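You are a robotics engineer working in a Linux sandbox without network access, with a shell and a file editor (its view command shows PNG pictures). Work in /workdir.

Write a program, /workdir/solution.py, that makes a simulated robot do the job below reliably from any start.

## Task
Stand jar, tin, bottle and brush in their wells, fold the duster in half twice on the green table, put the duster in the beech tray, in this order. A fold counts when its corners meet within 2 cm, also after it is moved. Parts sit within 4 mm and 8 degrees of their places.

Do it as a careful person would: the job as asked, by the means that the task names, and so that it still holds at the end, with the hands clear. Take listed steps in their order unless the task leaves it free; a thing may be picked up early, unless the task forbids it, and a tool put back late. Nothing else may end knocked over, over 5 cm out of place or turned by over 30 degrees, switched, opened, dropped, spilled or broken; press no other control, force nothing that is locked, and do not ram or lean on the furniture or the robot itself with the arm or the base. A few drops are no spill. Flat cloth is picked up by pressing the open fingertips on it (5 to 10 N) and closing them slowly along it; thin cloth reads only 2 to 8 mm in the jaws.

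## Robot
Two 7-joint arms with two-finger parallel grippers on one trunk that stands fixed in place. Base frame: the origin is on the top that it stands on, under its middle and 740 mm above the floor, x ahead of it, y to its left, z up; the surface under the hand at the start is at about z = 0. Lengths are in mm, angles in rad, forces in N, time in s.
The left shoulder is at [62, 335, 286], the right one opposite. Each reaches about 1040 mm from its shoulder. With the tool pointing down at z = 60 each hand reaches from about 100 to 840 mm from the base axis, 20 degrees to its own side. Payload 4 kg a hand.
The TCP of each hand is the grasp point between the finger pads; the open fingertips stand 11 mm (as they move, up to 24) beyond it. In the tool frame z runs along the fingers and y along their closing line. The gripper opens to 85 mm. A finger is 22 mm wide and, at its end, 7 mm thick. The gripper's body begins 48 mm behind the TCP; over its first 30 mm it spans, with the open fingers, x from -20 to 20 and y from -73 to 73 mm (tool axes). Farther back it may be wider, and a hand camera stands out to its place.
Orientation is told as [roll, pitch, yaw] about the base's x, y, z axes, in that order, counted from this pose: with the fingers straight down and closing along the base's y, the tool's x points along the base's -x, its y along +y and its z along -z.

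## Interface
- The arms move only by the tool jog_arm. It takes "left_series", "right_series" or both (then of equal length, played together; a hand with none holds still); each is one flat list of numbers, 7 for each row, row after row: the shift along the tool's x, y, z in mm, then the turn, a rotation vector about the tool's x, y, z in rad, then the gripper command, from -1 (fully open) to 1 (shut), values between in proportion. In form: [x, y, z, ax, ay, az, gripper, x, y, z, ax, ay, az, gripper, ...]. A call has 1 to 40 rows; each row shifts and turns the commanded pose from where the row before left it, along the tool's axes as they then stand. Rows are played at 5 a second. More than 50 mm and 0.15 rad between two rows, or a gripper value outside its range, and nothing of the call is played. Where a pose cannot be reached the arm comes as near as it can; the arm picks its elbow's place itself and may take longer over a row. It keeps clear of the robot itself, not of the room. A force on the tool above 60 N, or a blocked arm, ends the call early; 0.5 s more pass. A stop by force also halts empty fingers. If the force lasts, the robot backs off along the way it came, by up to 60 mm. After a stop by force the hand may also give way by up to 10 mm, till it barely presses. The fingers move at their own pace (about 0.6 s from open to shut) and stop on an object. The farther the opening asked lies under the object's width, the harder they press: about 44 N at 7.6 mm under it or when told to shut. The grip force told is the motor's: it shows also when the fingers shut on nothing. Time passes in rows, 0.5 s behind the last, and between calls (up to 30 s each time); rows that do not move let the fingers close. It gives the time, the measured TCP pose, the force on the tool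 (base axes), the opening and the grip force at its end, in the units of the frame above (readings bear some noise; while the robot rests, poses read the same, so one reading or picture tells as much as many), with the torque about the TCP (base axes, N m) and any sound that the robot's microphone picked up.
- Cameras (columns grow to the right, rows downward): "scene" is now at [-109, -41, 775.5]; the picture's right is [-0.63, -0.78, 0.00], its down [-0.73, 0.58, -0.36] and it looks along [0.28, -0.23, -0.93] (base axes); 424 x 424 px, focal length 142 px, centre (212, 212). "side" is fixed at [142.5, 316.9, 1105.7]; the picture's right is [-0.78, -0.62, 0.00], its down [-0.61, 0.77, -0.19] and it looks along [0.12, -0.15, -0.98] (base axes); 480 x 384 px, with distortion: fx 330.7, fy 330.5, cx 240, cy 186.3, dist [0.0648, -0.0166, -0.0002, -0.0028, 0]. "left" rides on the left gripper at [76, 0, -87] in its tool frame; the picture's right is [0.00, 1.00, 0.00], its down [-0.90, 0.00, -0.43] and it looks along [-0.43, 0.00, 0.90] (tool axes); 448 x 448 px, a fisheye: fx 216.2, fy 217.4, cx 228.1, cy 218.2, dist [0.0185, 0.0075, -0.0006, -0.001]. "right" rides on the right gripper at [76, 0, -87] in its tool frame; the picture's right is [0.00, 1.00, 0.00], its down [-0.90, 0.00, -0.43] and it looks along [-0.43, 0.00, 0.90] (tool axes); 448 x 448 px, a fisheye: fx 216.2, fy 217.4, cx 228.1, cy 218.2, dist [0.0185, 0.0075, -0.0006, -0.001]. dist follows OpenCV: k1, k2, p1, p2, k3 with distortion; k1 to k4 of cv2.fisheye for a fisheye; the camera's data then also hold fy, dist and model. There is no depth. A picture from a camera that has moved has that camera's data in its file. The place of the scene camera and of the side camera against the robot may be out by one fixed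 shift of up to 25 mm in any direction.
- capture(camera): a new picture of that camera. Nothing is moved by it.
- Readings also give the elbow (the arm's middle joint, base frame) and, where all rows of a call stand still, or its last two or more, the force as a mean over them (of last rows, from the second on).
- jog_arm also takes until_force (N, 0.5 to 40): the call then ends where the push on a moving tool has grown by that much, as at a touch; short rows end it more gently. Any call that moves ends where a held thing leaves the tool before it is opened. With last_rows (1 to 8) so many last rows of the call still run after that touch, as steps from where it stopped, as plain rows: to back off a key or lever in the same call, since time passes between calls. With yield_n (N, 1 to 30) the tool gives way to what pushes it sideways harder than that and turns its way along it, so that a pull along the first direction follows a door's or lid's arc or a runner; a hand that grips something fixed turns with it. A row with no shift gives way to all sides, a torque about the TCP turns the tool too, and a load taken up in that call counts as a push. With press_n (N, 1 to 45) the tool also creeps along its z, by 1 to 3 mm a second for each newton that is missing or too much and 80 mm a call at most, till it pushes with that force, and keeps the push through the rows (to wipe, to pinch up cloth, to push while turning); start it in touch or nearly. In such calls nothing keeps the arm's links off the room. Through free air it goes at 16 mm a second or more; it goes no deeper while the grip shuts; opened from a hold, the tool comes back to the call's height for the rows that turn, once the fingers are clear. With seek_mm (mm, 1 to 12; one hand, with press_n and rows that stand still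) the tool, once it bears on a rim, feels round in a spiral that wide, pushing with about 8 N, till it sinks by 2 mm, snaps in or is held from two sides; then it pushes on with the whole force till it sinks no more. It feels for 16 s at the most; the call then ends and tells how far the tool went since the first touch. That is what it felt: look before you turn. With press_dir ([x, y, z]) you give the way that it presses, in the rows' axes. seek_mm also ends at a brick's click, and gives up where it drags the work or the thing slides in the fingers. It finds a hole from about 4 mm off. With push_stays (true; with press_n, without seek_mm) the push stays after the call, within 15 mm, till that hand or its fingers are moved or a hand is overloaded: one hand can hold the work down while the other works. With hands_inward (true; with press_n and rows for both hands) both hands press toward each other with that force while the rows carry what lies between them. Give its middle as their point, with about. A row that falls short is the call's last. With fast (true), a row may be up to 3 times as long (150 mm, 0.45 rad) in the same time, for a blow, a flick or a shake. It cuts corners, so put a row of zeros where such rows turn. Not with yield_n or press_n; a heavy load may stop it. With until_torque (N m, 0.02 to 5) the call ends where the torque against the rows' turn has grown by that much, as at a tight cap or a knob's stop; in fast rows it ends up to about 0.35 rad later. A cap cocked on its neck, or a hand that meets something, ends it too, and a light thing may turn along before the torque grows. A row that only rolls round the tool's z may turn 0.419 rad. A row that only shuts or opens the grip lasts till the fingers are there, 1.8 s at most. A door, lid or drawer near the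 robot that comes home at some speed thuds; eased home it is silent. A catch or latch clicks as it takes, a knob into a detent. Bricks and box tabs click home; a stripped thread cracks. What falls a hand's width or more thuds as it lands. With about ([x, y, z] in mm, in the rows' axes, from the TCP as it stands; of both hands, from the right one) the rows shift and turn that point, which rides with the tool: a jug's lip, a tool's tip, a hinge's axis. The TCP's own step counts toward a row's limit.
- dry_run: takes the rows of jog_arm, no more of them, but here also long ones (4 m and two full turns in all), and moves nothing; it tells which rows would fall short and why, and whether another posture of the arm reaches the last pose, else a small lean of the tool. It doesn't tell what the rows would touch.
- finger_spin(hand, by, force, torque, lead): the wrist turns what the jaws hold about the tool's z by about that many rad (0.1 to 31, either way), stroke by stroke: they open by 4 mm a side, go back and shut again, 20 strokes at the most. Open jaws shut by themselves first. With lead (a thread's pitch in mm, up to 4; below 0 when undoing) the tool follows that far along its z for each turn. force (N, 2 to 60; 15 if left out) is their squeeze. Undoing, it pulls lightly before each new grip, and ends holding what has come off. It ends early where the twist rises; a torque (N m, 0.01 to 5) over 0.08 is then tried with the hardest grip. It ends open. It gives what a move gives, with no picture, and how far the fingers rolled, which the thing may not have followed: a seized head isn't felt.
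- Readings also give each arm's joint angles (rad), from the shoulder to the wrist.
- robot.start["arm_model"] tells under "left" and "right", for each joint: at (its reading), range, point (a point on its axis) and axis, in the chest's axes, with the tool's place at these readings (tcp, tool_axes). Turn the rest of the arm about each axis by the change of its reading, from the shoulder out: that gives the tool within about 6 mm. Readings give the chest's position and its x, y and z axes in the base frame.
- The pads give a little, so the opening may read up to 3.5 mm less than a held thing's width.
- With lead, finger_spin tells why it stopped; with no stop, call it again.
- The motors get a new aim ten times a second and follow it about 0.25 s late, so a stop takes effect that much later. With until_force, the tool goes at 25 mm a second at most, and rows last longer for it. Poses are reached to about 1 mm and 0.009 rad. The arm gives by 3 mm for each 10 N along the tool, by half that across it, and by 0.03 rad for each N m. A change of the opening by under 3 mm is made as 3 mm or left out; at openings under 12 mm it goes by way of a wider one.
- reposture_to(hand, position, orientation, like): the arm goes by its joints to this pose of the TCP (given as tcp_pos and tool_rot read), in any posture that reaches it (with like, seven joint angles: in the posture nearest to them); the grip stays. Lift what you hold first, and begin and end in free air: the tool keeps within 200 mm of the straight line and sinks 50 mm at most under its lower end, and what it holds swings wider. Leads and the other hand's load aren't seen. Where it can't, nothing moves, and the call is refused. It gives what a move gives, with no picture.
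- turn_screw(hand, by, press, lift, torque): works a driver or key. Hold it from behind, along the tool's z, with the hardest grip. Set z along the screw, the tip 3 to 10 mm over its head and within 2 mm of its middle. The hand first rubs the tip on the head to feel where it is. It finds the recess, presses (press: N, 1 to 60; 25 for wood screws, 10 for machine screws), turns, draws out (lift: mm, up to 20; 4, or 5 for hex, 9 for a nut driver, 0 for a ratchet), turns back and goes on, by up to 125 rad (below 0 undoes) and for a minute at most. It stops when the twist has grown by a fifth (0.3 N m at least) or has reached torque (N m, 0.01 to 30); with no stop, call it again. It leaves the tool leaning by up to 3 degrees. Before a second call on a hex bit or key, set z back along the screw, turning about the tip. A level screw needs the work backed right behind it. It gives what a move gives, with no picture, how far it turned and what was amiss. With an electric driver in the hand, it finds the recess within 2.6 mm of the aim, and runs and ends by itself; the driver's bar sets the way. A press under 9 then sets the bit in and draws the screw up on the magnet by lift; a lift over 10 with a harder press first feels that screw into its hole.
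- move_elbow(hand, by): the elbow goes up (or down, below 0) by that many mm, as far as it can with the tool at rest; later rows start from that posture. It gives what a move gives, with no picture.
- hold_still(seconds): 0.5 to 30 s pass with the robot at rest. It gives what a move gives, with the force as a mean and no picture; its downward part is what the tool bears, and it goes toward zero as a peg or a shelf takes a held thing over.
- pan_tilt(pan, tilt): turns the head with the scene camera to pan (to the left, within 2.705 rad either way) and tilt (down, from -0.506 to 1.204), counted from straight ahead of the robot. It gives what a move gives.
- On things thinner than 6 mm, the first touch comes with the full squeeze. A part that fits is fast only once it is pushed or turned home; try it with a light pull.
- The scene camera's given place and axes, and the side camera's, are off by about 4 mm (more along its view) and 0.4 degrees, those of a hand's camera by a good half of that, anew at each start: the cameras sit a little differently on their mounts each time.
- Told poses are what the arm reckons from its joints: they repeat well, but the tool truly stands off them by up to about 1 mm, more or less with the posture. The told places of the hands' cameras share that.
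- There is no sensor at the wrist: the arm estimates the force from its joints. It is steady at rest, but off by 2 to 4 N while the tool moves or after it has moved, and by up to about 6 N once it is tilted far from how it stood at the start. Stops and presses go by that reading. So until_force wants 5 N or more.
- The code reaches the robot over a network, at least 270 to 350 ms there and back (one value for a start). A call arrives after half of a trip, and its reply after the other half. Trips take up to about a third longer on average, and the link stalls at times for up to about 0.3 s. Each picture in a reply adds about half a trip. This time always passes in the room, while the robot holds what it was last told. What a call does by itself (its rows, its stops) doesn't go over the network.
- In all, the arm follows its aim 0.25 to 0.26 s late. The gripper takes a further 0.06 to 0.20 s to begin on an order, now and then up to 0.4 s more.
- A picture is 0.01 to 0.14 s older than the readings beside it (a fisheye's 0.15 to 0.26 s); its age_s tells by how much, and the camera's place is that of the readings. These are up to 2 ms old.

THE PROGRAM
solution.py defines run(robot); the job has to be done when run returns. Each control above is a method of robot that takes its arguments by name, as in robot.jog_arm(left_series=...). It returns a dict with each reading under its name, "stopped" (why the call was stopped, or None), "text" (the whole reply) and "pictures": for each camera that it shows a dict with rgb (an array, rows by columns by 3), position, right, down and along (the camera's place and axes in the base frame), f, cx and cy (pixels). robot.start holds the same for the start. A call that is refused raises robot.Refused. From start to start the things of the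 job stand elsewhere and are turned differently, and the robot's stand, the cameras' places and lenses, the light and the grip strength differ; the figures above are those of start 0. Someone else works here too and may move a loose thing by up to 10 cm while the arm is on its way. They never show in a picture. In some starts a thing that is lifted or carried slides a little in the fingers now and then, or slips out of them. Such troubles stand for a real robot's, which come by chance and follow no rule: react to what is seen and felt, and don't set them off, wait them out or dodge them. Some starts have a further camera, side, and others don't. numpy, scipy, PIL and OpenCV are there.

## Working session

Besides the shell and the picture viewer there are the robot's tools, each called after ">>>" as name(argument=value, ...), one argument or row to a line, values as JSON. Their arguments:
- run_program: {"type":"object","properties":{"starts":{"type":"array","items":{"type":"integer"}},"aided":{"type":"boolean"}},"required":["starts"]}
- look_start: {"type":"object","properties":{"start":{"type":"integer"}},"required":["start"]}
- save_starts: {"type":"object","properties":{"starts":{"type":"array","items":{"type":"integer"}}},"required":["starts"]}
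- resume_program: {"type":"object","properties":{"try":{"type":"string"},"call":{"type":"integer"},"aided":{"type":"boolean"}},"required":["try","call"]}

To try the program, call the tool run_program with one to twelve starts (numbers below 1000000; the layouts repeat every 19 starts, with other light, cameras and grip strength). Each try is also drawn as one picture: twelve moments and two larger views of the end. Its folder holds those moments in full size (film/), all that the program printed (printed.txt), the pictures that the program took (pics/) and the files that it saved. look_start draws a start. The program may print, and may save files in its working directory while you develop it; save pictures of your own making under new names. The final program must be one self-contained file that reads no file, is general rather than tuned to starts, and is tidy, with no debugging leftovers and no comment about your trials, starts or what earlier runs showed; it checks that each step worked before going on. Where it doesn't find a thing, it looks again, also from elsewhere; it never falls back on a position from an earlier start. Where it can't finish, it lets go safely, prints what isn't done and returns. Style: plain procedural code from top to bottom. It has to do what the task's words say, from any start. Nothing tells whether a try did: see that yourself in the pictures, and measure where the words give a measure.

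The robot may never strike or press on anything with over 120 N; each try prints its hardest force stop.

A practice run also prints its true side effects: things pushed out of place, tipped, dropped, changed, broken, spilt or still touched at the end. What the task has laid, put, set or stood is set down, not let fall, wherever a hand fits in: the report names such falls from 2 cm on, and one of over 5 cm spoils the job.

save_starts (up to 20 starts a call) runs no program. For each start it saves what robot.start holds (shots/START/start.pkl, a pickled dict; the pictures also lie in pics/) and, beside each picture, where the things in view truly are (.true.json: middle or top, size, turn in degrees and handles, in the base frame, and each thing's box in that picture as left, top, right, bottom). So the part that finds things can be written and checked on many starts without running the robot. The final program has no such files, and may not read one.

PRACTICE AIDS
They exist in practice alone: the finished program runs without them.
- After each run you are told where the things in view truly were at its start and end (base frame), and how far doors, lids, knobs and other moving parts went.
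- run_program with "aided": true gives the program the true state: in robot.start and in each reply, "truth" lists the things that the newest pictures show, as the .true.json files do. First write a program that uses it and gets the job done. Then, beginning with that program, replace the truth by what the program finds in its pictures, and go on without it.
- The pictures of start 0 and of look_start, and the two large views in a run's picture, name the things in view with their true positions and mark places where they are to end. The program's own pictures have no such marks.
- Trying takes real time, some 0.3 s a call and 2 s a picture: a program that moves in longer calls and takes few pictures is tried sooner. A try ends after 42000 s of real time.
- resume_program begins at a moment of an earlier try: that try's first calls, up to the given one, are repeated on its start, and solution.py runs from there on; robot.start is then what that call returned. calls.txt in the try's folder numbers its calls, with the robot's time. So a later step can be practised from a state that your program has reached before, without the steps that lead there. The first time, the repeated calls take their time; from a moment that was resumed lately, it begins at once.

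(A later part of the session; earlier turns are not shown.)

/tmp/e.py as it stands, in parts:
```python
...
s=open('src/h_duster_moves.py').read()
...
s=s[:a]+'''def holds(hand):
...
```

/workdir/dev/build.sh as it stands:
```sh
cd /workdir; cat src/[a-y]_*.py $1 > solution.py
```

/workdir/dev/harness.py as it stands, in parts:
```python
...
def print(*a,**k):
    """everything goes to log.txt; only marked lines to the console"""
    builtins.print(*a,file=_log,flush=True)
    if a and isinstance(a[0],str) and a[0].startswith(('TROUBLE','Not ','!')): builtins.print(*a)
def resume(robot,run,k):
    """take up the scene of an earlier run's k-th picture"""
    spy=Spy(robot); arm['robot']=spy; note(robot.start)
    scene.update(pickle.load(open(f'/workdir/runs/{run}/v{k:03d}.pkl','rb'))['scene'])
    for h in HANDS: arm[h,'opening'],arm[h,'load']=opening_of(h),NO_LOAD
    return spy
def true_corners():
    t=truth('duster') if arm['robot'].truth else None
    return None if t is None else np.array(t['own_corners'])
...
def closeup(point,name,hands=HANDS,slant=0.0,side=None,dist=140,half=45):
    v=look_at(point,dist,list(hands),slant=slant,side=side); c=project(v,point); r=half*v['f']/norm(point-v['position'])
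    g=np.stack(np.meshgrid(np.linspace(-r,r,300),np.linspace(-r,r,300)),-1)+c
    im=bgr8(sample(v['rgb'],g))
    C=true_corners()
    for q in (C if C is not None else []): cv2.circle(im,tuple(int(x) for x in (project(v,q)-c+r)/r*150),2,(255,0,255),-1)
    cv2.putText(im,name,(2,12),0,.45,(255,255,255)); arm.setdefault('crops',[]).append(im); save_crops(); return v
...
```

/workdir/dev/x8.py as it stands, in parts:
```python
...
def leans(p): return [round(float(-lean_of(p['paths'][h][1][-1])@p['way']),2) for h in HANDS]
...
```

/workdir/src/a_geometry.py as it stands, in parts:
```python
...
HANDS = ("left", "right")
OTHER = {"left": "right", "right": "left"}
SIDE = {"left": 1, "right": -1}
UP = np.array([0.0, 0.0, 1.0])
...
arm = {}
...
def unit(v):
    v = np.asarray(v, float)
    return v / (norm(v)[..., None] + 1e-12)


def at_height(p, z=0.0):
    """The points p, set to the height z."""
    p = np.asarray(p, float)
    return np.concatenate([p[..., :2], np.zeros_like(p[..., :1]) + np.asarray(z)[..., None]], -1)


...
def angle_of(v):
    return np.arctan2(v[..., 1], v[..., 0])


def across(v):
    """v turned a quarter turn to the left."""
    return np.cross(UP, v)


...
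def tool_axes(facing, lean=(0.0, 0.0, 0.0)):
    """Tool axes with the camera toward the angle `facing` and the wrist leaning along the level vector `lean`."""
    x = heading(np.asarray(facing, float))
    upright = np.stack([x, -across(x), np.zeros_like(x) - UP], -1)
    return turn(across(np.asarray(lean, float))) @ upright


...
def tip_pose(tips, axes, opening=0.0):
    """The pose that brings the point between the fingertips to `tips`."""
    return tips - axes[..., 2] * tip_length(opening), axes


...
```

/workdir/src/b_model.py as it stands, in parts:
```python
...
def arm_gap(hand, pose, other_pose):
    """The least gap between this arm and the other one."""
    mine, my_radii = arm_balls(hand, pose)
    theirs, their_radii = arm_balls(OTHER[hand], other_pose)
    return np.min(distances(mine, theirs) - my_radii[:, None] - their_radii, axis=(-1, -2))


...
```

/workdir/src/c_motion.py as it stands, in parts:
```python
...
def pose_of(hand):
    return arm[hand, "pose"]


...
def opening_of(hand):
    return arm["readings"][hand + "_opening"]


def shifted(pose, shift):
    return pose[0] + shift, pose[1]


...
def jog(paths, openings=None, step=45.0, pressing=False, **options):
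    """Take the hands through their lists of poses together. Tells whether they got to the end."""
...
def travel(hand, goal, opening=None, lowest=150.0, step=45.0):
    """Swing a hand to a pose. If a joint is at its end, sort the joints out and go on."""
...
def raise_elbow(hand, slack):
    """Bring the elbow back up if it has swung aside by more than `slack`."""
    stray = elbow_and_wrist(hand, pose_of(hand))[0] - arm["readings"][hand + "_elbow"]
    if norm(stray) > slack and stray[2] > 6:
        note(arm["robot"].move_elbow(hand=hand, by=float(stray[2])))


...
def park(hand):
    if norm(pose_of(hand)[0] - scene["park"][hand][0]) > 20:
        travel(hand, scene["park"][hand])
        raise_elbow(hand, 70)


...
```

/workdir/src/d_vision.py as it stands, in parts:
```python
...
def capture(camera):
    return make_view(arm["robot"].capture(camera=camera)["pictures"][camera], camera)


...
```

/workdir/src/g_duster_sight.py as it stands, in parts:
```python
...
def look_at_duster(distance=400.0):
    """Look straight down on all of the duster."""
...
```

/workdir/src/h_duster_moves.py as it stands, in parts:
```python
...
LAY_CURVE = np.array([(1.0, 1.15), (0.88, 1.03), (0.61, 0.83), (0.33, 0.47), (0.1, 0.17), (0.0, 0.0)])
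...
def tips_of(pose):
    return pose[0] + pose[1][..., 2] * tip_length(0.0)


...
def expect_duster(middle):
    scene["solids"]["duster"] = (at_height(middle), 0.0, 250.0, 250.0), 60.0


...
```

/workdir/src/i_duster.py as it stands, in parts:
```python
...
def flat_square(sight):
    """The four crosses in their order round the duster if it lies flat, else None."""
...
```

View /workdir/out/t.png

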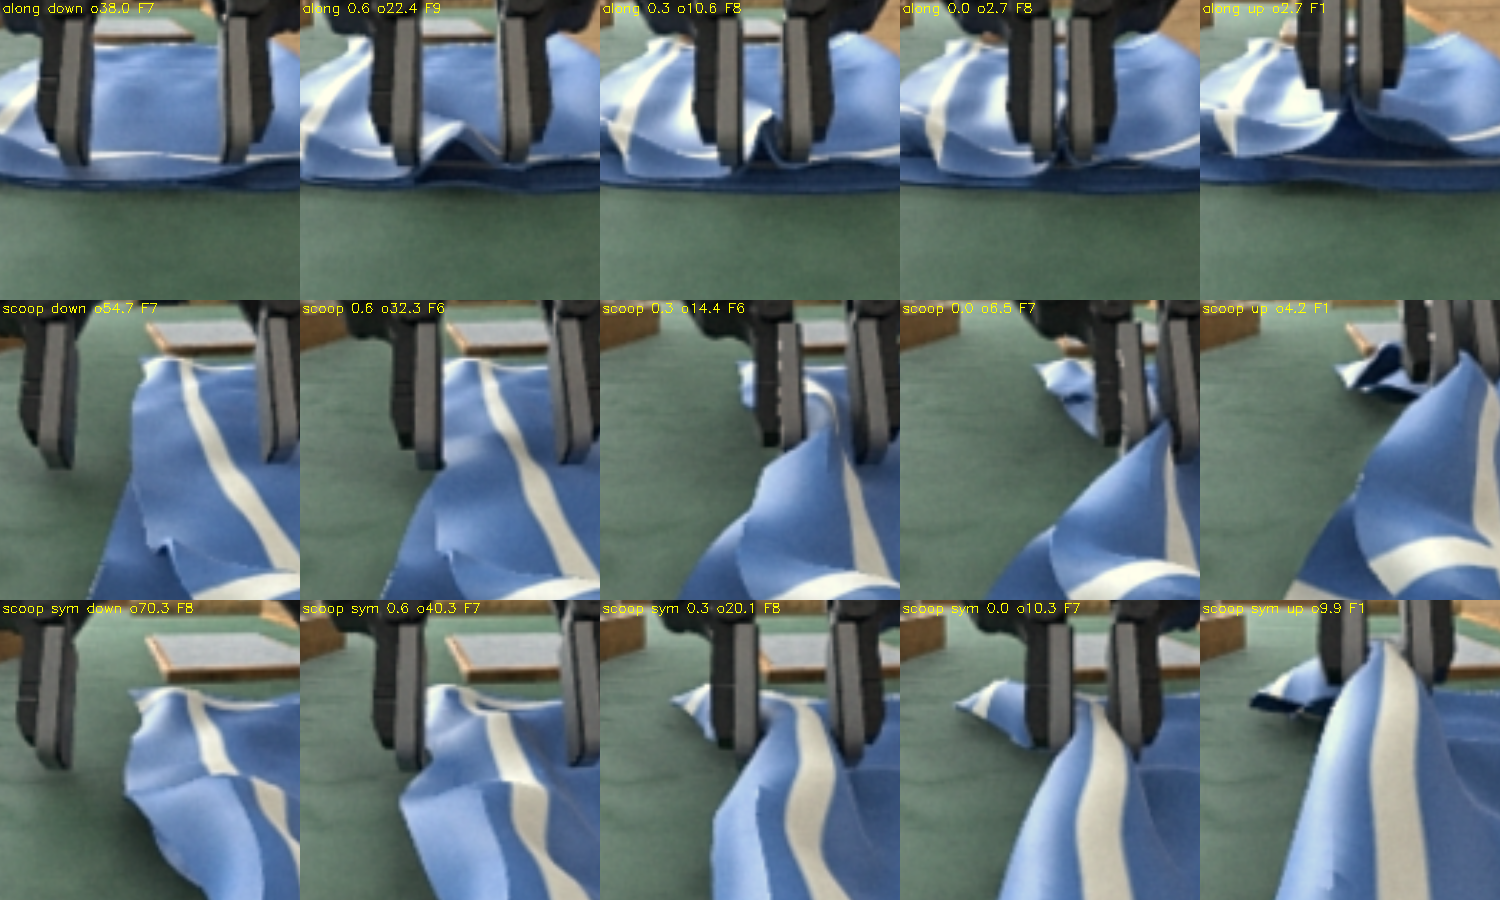

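```bash
cd /workdir; grep capture runs/035_start11/calls.txt | sed -n 35p; cat >> dev/harness.py <<'E'
def rel(tag,way,look=True):
    if look: capture('scene')
    C=true_corners(); m=C.mean(0); a=across(way)
    print('!',tag,' '.join(f'({(c-m)@way:.0f},{(c-m)@a:.0f},z{c[2]:.0f})' for c in C),[opening_of(h) for h in HANDS])
def true_square():
    C=at_height(true_corners()); d=unit(C[2]-C[0]); mid=(C[0]+C[2])/2
    return np.array([mid+x*188 for x in (d,across(d),-d,-across(d))])
def lay2(end,way,offs,facings,leans,hang=150.,run=255.,trail=0.,low=11.,step=22):
    "offs: each hand's offset from the middle"
    tips=at_height(end-way*run*LAY_CURVE[:,:1],np.maximum(hang*LAY_CURVE[:,1],low)); t=1-LAY_CURVE[:,0]
    P={h:[tip_pose(p+offs[h],tool_axes(facings[h],leans[h]-way*trail*s)) for p,s in zip(tips,t)] for h in HANDS}
    up={h:[tip_pose(at_height(tips_of(pose_of(h)),tips[0,2])-way*50,P[h][0][1]),P[h][0]] for h in HANDS}
    jog(up,step=30); return P
def do_pinch(jobs,depth,rows=6):
    "jobs: hand -> (point, axes, width, anchor vector)"
    at=lambda h,z,s: tip_pose(jobs[h][0]-jobs[h][3]*jobs[h][2]*s/2+UP*(z+11*abs(jobs[h][1][2,0])),jobs[h][1],jobs[h][2]*s)
    hs=list(jobs)
    if len(hs)==1: park(OTHER[hs[0]])
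    else:
        hs.sort(key=lambda h:-arm_gap(h,at(h,90,1),pose_of(OTHER[h])))
        if arm_gap(hs[0],at(hs[0],90,1),pose_of(hs[1]))<100: park(hs[1])
        print('gap',[round(float(arm_gap('left',at('left',0,s),at('right',0,s)))) for s in (1,0)])
    for h in hs: travel(h,at(h,90,1),opening=jobs[h][2]); raise_elbow(h,80)
    jog({h:[at(h,20,1)] for h in hs}); jog({h:[at(h,-depth,1)]*2 for h in hs},pressing=True,step=8.)
    sh=list(np.linspace(1,0,rows+1)[1:])+[0,0]
    jog({h:[at(h,-depth+.6*(1-s),s) for s in sh] for h in hs},{h:[jobs[h][2]*s for s in sh] for h in hs},pressing=True)
    o=[opening_of(h) for h in hs]
    jog({h:[at(h,-depth+z,0) for z in (4,8,25)] for h in hs}); print('! pinch',hs,o,[opening_of(h) for h in hs])
E
cat > dev/x12.py <<'E'
X,Y=np.eye(3)[:2]; Z0=np.zeros(3)
def run(robot):
    spy=resume(robot,'035_start11',35); spy.quiet=True
    sight=look_at_duster(); sq=flat_square(sight); sq=true_square() if sq is None else sq
    lines=[(c[:2].mean(0),c[2:].mean(0)) for c in (sq,np.roll(sq,1,0))]
    a,b=max(lines,key=lambda l:abs((l[0]-l[1])[1])); a,b=(a,b) if a[1]>b[1] else (b,a); u=unit(a-b); m=(a+b)/2
    F={'left':angle_of(u),'right':angle_of(-u)}
    do_pinch({h:(m+u*139*SIDE[h],tool_axes(F[h]),38.,Z0) for h in HANDS},1.)
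    jog({h:[shifted(pose_of(h),UP*150)] for h in HANDS},step=30)
    end=np.array([480.,-150,0]); offs={h:Y*139*SIDE[h] for h in HANDS}; F={'left':np.pi/2,'right':-np.pi/2}; L={h:Z0 for h in HANDS}
    for kw in (dict(),dict(trail=.6),dict(trail=.6,low=25.),dict(low=30.),dict(run=200.),dict(trail=.6)):
        P=lay2(end,X,offs,F,L,**kw)
        if not kw: rel('air',X)
        jog({h:P[h][1:] for h in HANDS},step=22); rel(f'laid {kw}',X)
    for h in HANDS: arm[h,'opening']=14.
    jog({h:[pose_of(h)]*3 for h in HANDS}); rel('opened',X)
    jog({h:[shifted(pose_of(h),(X*np.sin(.6)*-1+UP*np.cos(.6))*d) for d in (10,30,100)] for h in HANDS}); rel('released',X)
    expect_duster(end-X*75); s=look_at_duster(340.); closeup(s['box'][0],'half',dist=300,half=190)
E
sh dev/build.sh "dev/harness.py dev/x12.py"
```

```text
147 423.6 s capture
```

```bash
cd /workdir; ls; ls src dev; wc -l src/*.py; cat dev/x12.py
```

```text
__pycache__
dev
log.txt
out
pics
runs
shots
solution.py
src
start0
dev:
base.py
brief.py
build.sh
cat.py
colours.py
corners.py
crops.py
e1.py
e10.py
e11.py
e12.py
e13.py
e14.py
e15.py
e16.py
e17.py
e18.py
e2.py
e3.py
e4.py
e5.py
e6.py
e7.py
e8.py
e9.py
harness.py
last.sh
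lay.py
layouts.py
lib.py
mont.py
pinchdist.py
sights.py
sites.py
sub.py
summ.py
t4.py
t5.py
t_survey.py
tile.py
v.sh
x1.py
x10.py
x11.py
x12.py
x2.py
x3.py
x4.py
x5.py
x6.py
x7.py
x8.py
x9.py

src:
a_geometry.py
b_model.py
c_motion.py
d_vision.py
e_survey.py
f_items.py
g_duster_sight.py
h_duster_moves.py
i_duster.py
  107 src/a_geometry.py
  145 src/b_model.py
  213 src/c_motion.py
  209 src/d_vision.py
  260 src/e_survey.py
  315 src/f_items.py
  150 src/g_duster_sight.py
  281 src/h_duster_moves.py
  219 src/i_duster.py
 1899 total
X,Y=np.eye(3)[:2]; Z0=np.zeros(3)
def run(robot):
    spy=resume(robot,'035_start11',35); spy.quiet=True
    sight=look_at_duster(); sq=flat_square(sight); sq=true_square() if sq is None else sq
    lines=[(c[:2].mean(0),c[2:].mean(0)) for c in (sq,np.roll(sq,1,0))]
    a,b=max(lines,key=lambda l:abs((l[0]-l[1])[1])); a,b=(a,b) if a[1]>b[1] else (b,a); u=unit(a-b); m=(a+b)/2
    F={'left':angle_of(u),'right':angle_of(-u)}
    do_pinch({h:(m+u*139*SIDE[h],tool_axes(F[h]),38.,Z0) for h in HANDS},1.)
    jog({h:[shifted(pose_of(h),UP*150)] for h in HANDS},step=30)
    end=np.array([480.,-150,0]); offs={h:Y*139*SIDE[h] for h in HANDS}; F={'left':np.pi/2,'right':-np.pi/2}; L={h:Z0 for h in HANDS}
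    for kw in (dict(),dict(trail=.6),dict(trail=.6,low=25.),dict(low=30.),dict(run=200.),dict(trail=.6)):
        P=lay2(end,X,offs,F,L,**kw)
        if not kw: rel('air',X)
        jog({h:P[h][1:] for h in HANDS},step=22); rel(f'laid {kw}',X)
    for h in HANDS: arm[h,'opening']=14.
    jog({h:[pose_of(h)]*3 for h in HANDS}); rel('opened',X)
    jog({h:[shifted(pose_of(h),(X*np.sin(.6)*-1+UP*np.cos(.6))*d) for d in (10,30,100)] for h in HANDS}); rel('released',X)
    expect_duster(end-X*75); s=look_at_duster(340.); closeup(s['box'][0],'half',dist=300,half=190)
```

```bash
cd /workdir; cat dev/harness.py; cat src/h_duster_moves.py
```

```text
# ================= development harness
import time, pickle, traceback
class Spy:
    def __init__(s,robot):
        s.r=robot; s.start=robot.start; s.Refused=robot.Refused; s.n=0; s.truth=robot.start.get('truth'); s.k=0; s.quiet=False; s.t0=time.time()
    def __getattr__(s,name):
        f=getattr(s.r,name)
        def g(**k):
            r=f(**k); s.n+=1
            if r.get('truth'): s.truth=r['truth']
            odd=[l for l in r['text'].split('\n') if not l.startswith(('left_','right_','chest','head','time','left joints','right joints','truth'))and l.strip() and 'as much as was asked' not in l and 'sank and bears' not in l]
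            if name=='capture':
                s.k+=1
                if not s.quiet: print(f'   [{s.n}] picture v{s.k:03d} {k["camera"]}')
                pickle.dump(dict(picture=r['pictures'][k['camera']],camera=k['camera'],truth=r.get('truth'),readings={a:b for a,b in arm['readings'].items() if a not in('pictures','truth')},
                                 scene={a:b for a,b in scene.items() if 'views' not in a}),open(f'v{s.k:03d}.pkl','wb'))
            elif odd and name!='dry_run': print(f'   [{s.n}] {name} t={r.get("time_s")}',[o[:200] for o in odd])
            return r
        return g
def truth(name):
    T=arm['robot'].truth; T=T['things'] if isinstance(T,dict) else T
    for t in T:
        if name in t['name'] and 'centre' in t: return t
def show(h):
    r=arm['readings']; print('   ',h,r[h+'_tcp_pos'],r[h+'_tool_rot'],'F',r[h+'_contact_force'],'open',r[h+'_opening'],'ff',r[h+'_finger_force'],r[h+'_joint angles'],'elbow off',round(float(norm(elbow_and_wrist(h,pose_of(h))[0]-r[h+'_elbow']))))
def clock(tag=''): print(f'   == {tag} call {arm["robot"].n} sim {arm["readings"]["time_s"]} wall {time.time()-arm["robot"].t0:.0f}')

import builtins
_log=open('log.txt','w')
def print(*a,**k):
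    """everything goes to log.txt; only marked lines to the console"""
    builtins.print(*a,file=_log,flush=True)
    if a and isinstance(a[0],str) and a[0].startswith(('TROUBLE','Not ','!')): builtins.print(*a)
def resume(robot,run,k):
    """take up the scene of an earlier run's k-th picture"""
    spy=Spy(robot); arm['robot']=spy; note(robot.start)
    scene.update(pickle.load(open(f'/workdir/runs/{run}/v{k:03d}.pkl','rb'))['scene'])
    for h in HANDS: arm[h,'opening'],arm[h,'load']=opening_of(h),NO_LOAD
    return spy
def true_corners():
    t=truth('duster') if arm['robot'].truth else None
    return None if t is None else np.array(t['own_corners'])
def report(sight):
    C=true_corners(); k=arm['robot'].k
    print(f'sight v{k:03d} t={arm["readings"]["time_s"]:.0f} area {sight["area"]:.2f} whole {sight["whole"]}',[(round(c[0],2),c[1][:2].round().tolist()) for c in sight['crosses']])
    if C is not None: print('   true',C.round().tolist(),truth('duster')['lies_open'],'gaps',[round(float(norm(C[i]-C[j]))) for i in range(4) for j in range(i)])
    cv2.imwrite(f's{k:03d}.png',draw_sight(sight,C))
def draw_sight(sight,C=None):
    P=sight['points']; im=sample(sight['view']['rgb'],project(sight['view'],P)).clip(0,255).astype(np.uint8)[::-1,::-1,::-1].copy()
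    px=lambda p:tuple(int(round(v)) for v in ((P[-1,-1]-p)[1::-1]/2))
    for p in sight['outline'][::3]: im[px(p)[::-1]]=(0,255,255)
    for k,t in enumerate(sight['traces'][:3]):
        if len(t)>20: cv2.polylines(im,[np.array([px(p) for p in t])],False,((0,160,0),(0,140,255),(0,0,0))[k],1); cv2.putText(im,str(4*len(t)-4),px(t[len(t)//2]),0,.35,(0,255,255))
    for s,p,arms in sight['crosses']:
        for a in arms: cv2.line(im,px(p),px(p+a*16),(0,0,255),1)
        cv2.putText(im,f'{s:.1f}',px(p-arms.sum(0)*25),0,.35,(255,255,255))
    for q in (C if C is not None else []): cv2.circle(im,px(q),2,(255,0,255),-1)
    return im
# end of shared
def closeup(point,name,hands=HANDS,slant=0.0,side=None,dist=140,half=45):
    v=look_at(point,dist,list(hands),slant=slant,side=side); c=project(v,point); r=half*v['f']/norm(point-v['position'])
    g=np.stack(np.meshgrid(np.linspace(-r,r,300),np.linspace(-r,r,300)),-1)+c
    im=bgr8(sample(v['rgb'],g))
    C=true_corners()
    for q in (C if C is not None else []): cv2.circle(im,tuple(int(x) for x in (project(v,q)-c+r)/r*150),2,(255,0,255),-1)
    cv2.putText(im,name,(2,12),0,.45,(255,255,255)); arm.setdefault('crops',[]).append(im); save_crops(); return v
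def bgr8(im): return np.clip(im,0,255).astype(np.uint8)[...,::-1].copy()
def save_crops(n=5):
    ims=list(arm['crops'])
    while len(ims)%n: ims.append(ims[0]*0)
    cv2.imwrite('/workdir/out/crops.png' if False else 'crops.png',np.vstack([np.hstack(ims[k:k+n]) for k in range(0,len(ims),n)]))
def auto_resume(robot,table):
    key=min(table,key=lambda t:abs(t-robot.start['time_s'])); spy=resume(robot,*table[key]); spy.quiet=True; return spy,table[key]
def half_frame(sight):
    mid,ang,L,W=sight['box']
    if L<W: ang,L,W=ang+np.pi/2,W,L
    along=heading(ang); inward=across(along)
    if sight['crosses'] and (sight['crosses'][0][1]-mid)@inward>0: inward=-inward
    return mid,along,inward,L,W
def gaps():
    C=true_corners(); return [round(float(norm(C[i]-C[j]))) for i in range(4) for j in range(i)]
def shot(tag,cam,point,half=170,n=5):
    v=capture(cam); c=project(v,point); r=half*v['f']/norm(point-v['position'])
    g=np.stack(np.meshgrid(np.linspace(-r,r,300),np.linspace(-r,r,300)),-1)
    flip=-1 if v['axes'][2,1]>0 else 1
    im=bgr8(sample(v['rgb'],flip*g+c))
    cv2.putText(im,tag,(2,12),0,.45,(0,255,255)); arm.setdefault('crops',[]).append(im); save_crops(n)
def observe(hand,point,frm,dist=150.,lean=1.25):
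    axes=tool_axes(angle_of(frm),frm*lean); pose=(point-axes[:,2]*dist-axes@CAMERA_AT,axes)
    go(hand,shifted(pose,UP*80),opening=85.); move(hand,pose,until_force=10); scene['park'][hand]=pose_of(hand)
def rel(tag,way,look=True):
    if look: capture('scene')
    C=true_corners(); m=C.mean(0); a=across(way)
    print('!',tag,' '.join(f'({(c-m)@way:.0f},{(c-m)@a:.0f},z{c[2]:.0f})' for c in C),[opening_of(h) for h in HANDS])
def true_square():
    C=at_height(true_corners()); d=unit(C[2]-C[0]); mid=(C[0]+C[2])/2
    return np.array([mid+x*188 for x in (d,across(d),-d,-across(d))])
def lay2(end,way,offs,facings,leans,hang=150.,run=255.,trail=0.,low=11.,step=22):
    "offs: each hand's offset from the middle"
    tips=at_height(end-way*run*LAY_CURVE[:,:1],np.maximum(hang*LAY_CURVE[:,1],low)); t=1-LAY_CURVE[:,0]
    P={h:[tip_pose(p+offs[h],tool_axes(facings[h],leans[h]-way*trail*s)) for p,s in zip(tips,t)] for h in HANDS}
    up={h:[tip_pose(at_height(tips_of(pose_of(h)),tips[0,2])-way*50,P[h][0][1]),P[h][0]] for h in HANDS}
    jog(up,step=30); return P
def do_pinch(jobs,depth,rows=6):
    "jobs: hand -> (point, axes, width, anchor vector)"
    at=lambda h,z,s: tip_pose(jobs[h][0]-jobs[h][3]*jobs[h][2]*s/2+UP*(z+11*abs(jobs[h][1][2,0])),jobs[h][1],jobs[h][2]*s)
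    hs=list(jobs)
    if len(hs)==1: park(OTHER[hs[0]])
    else:
        hs.sort(key=lambda h:-arm_gap(h,at(h,90,1),pose_of(OTHER[h])))
        if arm_gap(hs[0],at(hs[0],90,1),pose_of(hs[1]))<100: park(hs[1])
        print('gap',[round(float(arm_gap('left',at('left',0,s),at('right',0,s)))) for s in (1,0)])
    for h in hs: travel(h,at(h,90,1),opening=jobs[h][2]); raise_elbow(h,80)
    jog({h:[at(h,20,1)] for h in hs}); jog({h:[at(h,-depth,1)]*2 for h in hs},pressing=True,step=8.)
    sh=list(np.linspace(1,0,rows+1)[1:])+[0,0]
    jog({h:[at(h,-depth+.6*(1-s),s) for s in sh] for h in hs},{h:[jobs[h][2]*s for s in sh] for h in hs},pressing=True)
    o=[opening_of(h) for h in hs]
    jog({h:[at(h,-depth+z,0) for z in (4,8,25)] for h in hs}); print('! pinch',hs,o,[opening_of(h) for h in hs])


# ---------------------------------------------------------------- handling the duster

PINCH_OPENING = 38.0
DICE = np.random.default_rng(0)
LEANS = np.arange(-1.2, 1.21, 0.1)
# The way of the fingertips when hanging cloth is laid down: the share of the run still to go, and of the hanging length.
LAY_CURVE = np.array([(1.0, 1.15), (0.88, 1.03), (0.61, 0.83), (0.33, 0.47), (0.1, 0.17), (0.0, 0.0)])


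def reaching(hand, tips, facing, lean, way):
    """The poses with shut fingertips at `tips` that lean by `lean`, and along `way` as far as reach demands."""
    leans = lean[..., None, :] + way[..., None, :] * LEANS[:, None]
    costs = (strain(hand, tip_pose(tips[..., None, :], tool_axes(facing[..., None], leans))) + 0.4 * LEANS ** 2
             + 9 * (norm(leans) > 0.72 + tips[..., 2:] / 600))
    return tip_pose(tips, tool_axes(facing, lean + way * LEANS[np.argmin(costs, -1)][..., None]))


def holding(hand, tips, facing, lean=np.zeros(3)):
    """The poses that hold cloth at `tips`."""
    return reaching(hand, tips, facing, lean, unit(at_height(tips - SHOULDER[hand])))


def pinching(hand, tips, facing, lean=np.zeros(3)):
    """The poses that pinch cloth under `tips`: they lean only so that both fingertips stay level."""
    return reaching(hand, at_height(tips, ground(tips)), facing, lean, heading(facing))


def hand_cost(hand, poses):
    """How hard these poses are for one arm near the cloth; from 1 on they should not be tried."""
    points = in_base(poses, hand_hull(PINCH_OPENING)[::3])
    return (strain(hand, poses) + tight(room_gap(hand, poses), 10, 50) + 0.3 * norm(lean_of(poses[1])) ** 2
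            + tight(things_gap(points, ("duster", "board")), 8, 30)
            + tight(things_gap(points, set(scene["solids"]) - {"board"}), -1, 2))


def footing_cost(poses):
    """How badly the open fingertips stand at these poses: both should be on the table, and at one height."""
    tips = tips_of(poses)[..., None, :] + poses[1][..., None, :, 1] * np.array([-26, 0, 26])[:, None]
    heights = np.array([ground(tips, margin) for margin in (-10, 10)])
    return np.ptp(heights, axis=(0, -1)) / 6 + tight(-box_distance(tips, scene["table"]).max(-1), 0, 10)


def pair_cost(poses):
    """How hard these poses are for both arms together."""
    return (np.maximum(*(hand_cost(hand, poses[hand]) for hand in HANDS))
            + tight(arm_gap("left", poses["left"], poses["right"]), 0, 50))


def reach_cost(hand, points):
    """A rough and quick measure of how hard it is for a hand to work at these points."""
    offset = at_height(points - SHOULDER[hand])
    return tight(norm(offset), 170, 330) + tight(-norm(offset), -860, -620) + tight(SIDE[hand] * angle_of(offset), -1.55, -1.2)


def lying_cost(points):
    """How bad it is for cloth to lie at these points."""
    tall = np.min([box_distance(points, scene["solids"][name][0]) for name in ("holder", "tray")], 0)
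    costs = (tight(tall, 0, 35) + tight(feet_gap(points), -5, 30) + 0.5 * tight(-box_distance(points, scene["table"]), -15, 35)
             + 0.4 * np.minimum(tight(box_distance(points, scene["solids"]["board"][0]), -10, 20), 1.5))
    return costs.max(-1) + costs.mean(-1)


def lanes(length, width, hands):
    """Free lanes in reach of the hands: the middles of their front ends, their directions and their costs."""
    ends = grid(scene["table"][0], 750, 20).reshape(-1, 3)
    ends = ends[(ends[:, 0] > 60) & (lying_cost(ends[:, None]) < 2) & (np.max([reach_cost(hand, ends) for hand in hands], 0) < 1.5)]
    back, aside = (a.ravel()[:, None] for a in np.meshgrid(np.linspace(-HEM, length, 9), np.linspace(-width / 2, width / 2, 7)))
    ways = heading(np.arange(36) * np.pi / 18)
    costs = np.array([lying_cost(ends[:, None] - way * back + across(way) * aside) for way in ways])
    return np.broadcast_to(ends, costs.shape + (3,)), np.broadcast_to(ways[:, None], costs.shape + (3,)), costs


def best_lanes(ends, ways, costs, each):
    """Keep the cheapest few lanes of each direction."""
    chosen = np.arange(len(costs))[:, None], np.argsort(costs, 1)[:, :each]
    good = costs[chosen] < costs.min() + 3
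    return ends[chosen][good], ways[chosen][good], costs[chosen][good]


def laying_tips(ends, ways, hang, run):
    """The stations of the fingertips on the lanes."""
    return at_height(ends[..., None, :] - ways[..., None, :] * run * LAY_CURVE[:, :1], np.maximum(hang * LAY_CURVE[:, 1], 11.0))


def tips_of(pose):
    return pose[0] + pose[1][..., 2] * tip_length(0.0)


def holds(hand):
    return arm[hand, "opening"] < 1 and opening_of(hand) > 0.5


def pinch(poses, depth, width=PINCH_OPENING):
    """Press the open fingertips on the cloth at these poses, and shut them slowly."""
    def at(hand, height, opening):
        axes = poses[hand][1]
        return tip_pose(tips_of(poses[hand]) + UP * (height + 11 * abs(axes[2, 0])), axes, opening)

    hands = list(poses)
    if len(hands) == 1:
        park(OTHER[hands[0]])
    else:
        hands.sort(key=lambda hand: -arm_gap(hand, at(hand, 90, width), pose_of(OTHER[hand])))
        if arm_gap(hands[0], at(hands[0], 90, width), pose_of(hands[1])) < 100:
            park(hands[1])
    for hand in hands:
        travel(hand, at(hand, 90, width), opening=width)
        raise_elbow(hand, 80)
    jog({hand: [at(hand, 30, width)] for hand in hands})
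    levels = dict.fromkeys(hands, -depth)
    if not jog({hand: [at(hand, -depth, width)] for hand in hands}, pressing=True, until_force=16):
        for hand in hands:
            move(hand, at(hand, -depth, width), until_force=6)
            levels[hand] = max(pose_of(hand)[0][2] - at(hand, 0, width)[0][2] - 2, -depth)
    print("pressed", levels, [arm["readings"][hand + "_contact_force"][2] for hand in hands])  # DEBUG
    shares = (1.0, 0.7, 0.4, 0.0, 0.0, 0.0)
    jog({hand: [at(hand, levels[hand] + 0.6 * depth * (1 - share), width * share) for share in shares] for hand in hands},
        {hand: [width * share for share in shares] for hand in hands}, pressing=True)
    jog({hand: [at(hand, levels[hand] + height, 0.0) for height in (4, 8, 25)] for hand in hands})
    print("lifted", [opening_of(hand) for hand in hands])  # DEBUG
    arm["lifted"] = [opening_of(hand) for hand in hands]  # DEBUG
    for hand in hands:
        if not holds(hand):
            raise Trouble(f"the {hand} hand has not caught the duster")


def carry(paths, step):
    """Take the cloth through the hands' poses. If one of two hands loses it, the other goes on."""
    for _ in range(3):
        jog({hand: list(zip(*path)) for hand, path in paths.items()}, step=step)
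        if not any(holds(hand) for hand in paths):
            raise Trouble("the duster has slipped out of the fingers")
        misses = np.max([norm(path[0] - pose_of(hand)[0]) for hand, path in paths.items()], 0)
        if misses[-1] < 12:
            return
        print("carry", arm["readings"]["stopped"], misses.round())  # DEBUG
        ahead = min(np.argmin(misses) + 1, len(misses) - 1)
        paths = {hand: (path[0][ahead:], path[1][ahead:]) for hand, path in paths.items()}


def let_go(hands):
    """Set the cloth down, open the fingers and draw them out of it."""
    for _ in hands:
        heights = {hand: tips_of(pose_of(hand))[2] - ground(tips_of(pose_of(hand))) for hand in hands}
        if max(heights.values()) > 20:
            jog({hand: [shifted(pose_of(hand), UP * min(14 - heights[hand], 0))] for hand in hands}, until_force=8)
    for hand in hands:
        arm[hand, "opening"] = 30.0
    jog({hand: [shifted(pose_of(hand), UP * height) for height in (0, 0, 2, 25, 60, 100)] for hand in hands})


def expect_duster(middle):
    scene["solids"]["duster"] = (at_height(middle), 0.0, 250.0, 250.0), 60.0


def hang_and_lay(points, point_costs):
    """Lift the duster at one of these points until it hangs, and draw it out on the table where both hands reach it."""
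    hang = 1.25 * DUSTER
    points, point_costs, facings = np.repeat(points, 12, 0), np.repeat(point_costs, 12), np.tile(np.arange(12) * np.pi / 6, len(points))
    options = []
    for hand in HANDS:
        takes = pinching(hand, points, facings)
        take_costs = (hand_cost(hand, takes) + 0.03 * wrap(facings - angle_of(points - SHOULDER[hand])) ** 2
                      + footing_cost(takes))
        take = np.argmin(take_costs + point_costs)
        if take_costs[take] > 4:
            continue
        ends, ways, costs = lanes(hang + 20, 190, [hand])
        waists = [ends - ways * 0.6 * hang + across(ways) * aside for aside in (-100, 100)]
        costs = costs + sum(reach_cost(each, waist) for each in HANDS for waist in waists) / 2
        ends, ways, costs = best_lanes(ends, ways, costs + reach_cost(hand, ends) + reach_cost(hand, ends - ways * hang), 4)
        tips = laying_tips(ends, ways, hang, hang + 90)
        costs = costs + take_costs[take] + point_costs[take] + DICE.uniform(0, 0.3, len(costs))
        for quarter in range(4):
            facing = angle_of(ways)[:, None] + quarter * np.pi / 2
            paths = holding(hand, tips, facing + 0 * tips[..., 0])
            spins = wrap(facing - angle_of(tips - SHOULDER[hand]))
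            total = costs + np.max(hand_cost(hand, paths) + 0.03 * spins ** 2, -1)
            best = np.argmin(total)
            options.append((total[best], hand, (takes[0][take], takes[1][take]), (paths[0][best], paths[1][best]),
                            ends[best] - ways[best] * hang / 2))
    if not options:
        raise Trouble("no hand can get at the duster")
    cost, hand, take, path, middle = min(options, key=lambda option: option[0])
    print("hang", hand, round(cost, 2), tips_of(take).round(), "->", tips_of(path)[[0, -1]].round().tolist())  # DEBUG
    pinch({hand: take}, 1.0)
    heights = np.linspace(80, hang + 130, 6)
    inward = np.linspace(tips_of(take), scene["solids"]["duster"][0][0], 6)
    carry({hand: holding(hand, at_height(inward, heights), np.full(6, facing_of(take[1])))}, 40)
    over = holding(hand, at_height(tips_of(path)[0], heights[-1]), np.array(facing_of(path[1][0])))
    travel(hand, over, lowest=min(over[0][2], pose_of(hand)[0][2]), step=40)
    carry({hand: path}, 30)
    let_go([hand])
    expect_duster(middle)


def pair_takes(points, inwards, style):
    """The ways to pinch at two points, from which the directions `inwards` lead toward each other.

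    Each is: its cost, the index of the left hand's point, the hands' spins against those directions, and their poses.
    """
    takes = []
    for first, spins in itertools.product((0, 1), itertools.product((0, np.pi), repeat=2)):
        poses = {hand: pinching(hand, points[index], angle_of(inwards[index]) + spin, -style["apart"] * inwards[index])
                 for hand, index, spin in zip(HANDS, (first, 1 - first), spins)}
        takes.append((pair_cost(poses) + sum(footing_cost(pose) for pose in poses.values()), first, spins, poses))
    return takes


def line_cost(middles, ways, style):
    """How hard it is to pinch at both ends of these lines."""
    points = middles - ways * style["span"] / 2, middles + ways * style["span"] / 2
    return np.min([take[0] for take in pair_takes(points, (ways, -ways), style)], 0)


def plan_pair(points, inwards, body, style, next_cost):
    """Plan to lift the cloth at two points, stretch it and lay it on a lane.

    The cloth on the side `body` of the points is to trail behind them.
    """
    span, hang, run = style["span"], style["hang"], style["run"]
    takes = sorted(pair_takes(points, inwards, style), key=lambda take: take[0])
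    best = {"cost": np.inf}
    if takes[0][0] > 3:
        return best
    ends, ways, costs = lanes(max(0.88 * run, hang), style["width"], HANDS)
    for back in (0, 0.88 * run):
        sides = [ends - ways * back + across(ways) * sign * span / 2 for sign in (1, -1)]
        costs = costs + np.minimum(*(reach_cost("left", a) + reach_cost("right", b) for a, b in (sides, sides[::-1]))) / 2
    ends, ways, costs = best_lanes(ends, ways, costs + norm(ends - np.mean(points, 0)) / 3000, 4)
    costs = costs + next_cost(ends, ways)
    lay = laying_tips(ends, ways, hang, run)
    shares = np.linspace(0, 1, 6)[:-1, None]
    trail = -ways[:, None] * style["trail"] * np.r_[0 * shares, 1 - LAY_CURVE[:, :1]]
    top = at_height(np.mean(points, 0) + unit(body) * style["draw"], lay[0, 0, 2])
    arch = UP * 90 * (norm(lay[:, :1] - top) > 250)[..., None] * (shares > 0)
    middles = np.concatenate([top + (lay[:, :1] - top) * shares + arch, lay], 1)
    for take_cost, first, spins, poses in takes[:4]:
        if take_cost + costs.min() > best["cost"]:
            break
        line = unit(points[first] - points[1 - first])
        swings = wrap(angle_of(across(ways) * np.sign(across(line) @ body)) - angle_of(line))
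        lines = heading(angle_of(line) + swings[:, None] * np.r_[shares[:, 0], np.ones(len(LAY_CURVE))])
        paths = {hand: holding(hand, middles + lines * SIDE[hand] * span / 2, angle_of(-lines * SIDE[hand]) + spin,
                               lines * SIDE[hand] * style["apart"] + trail) for hand, spin in zip(HANDS, spins)}
        hem = (middles - UP * hang)[:, :5, None] + lines[:, :5, None] * np.linspace(-0.5, 0.5, 7)[:, None] * style["width"]
        total = (take_cost + costs + 1.5 * pair_cost(paths).max(-1) + 0.05 * np.abs(swings)
                 + sum(np.sum((lean_of(path[1][:, -1]) - trail[:, -1]) * ways, -1) ** 2 for path in paths.values())
                 + np.max(tight(things_gap(hem, ("duster", "board", "tray")), 0, 25) + tight(feet_gap(hem).min(-1), -10, 30), -1))
        index = np.argmin(total)
        if total[index] < best["cost"]:
            best = dict(style, cost=total[index], take=poses, middle=ends[index] - ways[index] * hang / 2, way=ways[index],
                        lines=lines[index], paths={hand: (path[0][index], path[1][index]) for hand, path in paths.items()})
    return best


def span_of(poses):
    return norm(tips_of(poses["left"]) - tips_of(poses["right"]))


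def lift_and_lay(plan):
    """Pinch with both hands, lift the cloth until it hangs, stretch it until it is taut, and lay it on its lane."""
    def stations(first, last, span):
        slack = plan["lines"][first:last] * (plan["span"] - span) / 2
        return {hand: (path[0][first:last] - SIDE[hand] * slack, path[1][first:last]) for hand, path in plan["paths"].items()}

    print("pair", round(plan["cost"], 2), round(plan["span"]), [tips_of(plan["take"][hand]).round().tolist() for hand in HANDS], "->",  # DEBUG
          [tips_of(plan["paths"][hand])[-1].round().tolist() for hand in HANDS], plan["way"].round(2))  # DEBUG
    pinch(plan["take"], plan["depth"])
    span = min(span_of(plan["take"]), plan["span"])
    carry(stations(0, 1, span), 30)
    if span < plan["span"] - 5:
        jog({hand: list(zip(*path)) for hand, path in stations(0, 1, plan["span"]).items()}, until_force=5)
        span = span_of({hand: pose_of(hand) for hand in HANDS}) - 6 * bool(arm["readings"]["stopped"])
        print("taut", round(span), arm["readings"]["stopped"])  # DEBUG
    carry(stations(1, 6, span), 30)
    carry(stations(6, None, span), 22)
    let_go(HANDS)
    expect_duster(plan["middle"])
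```

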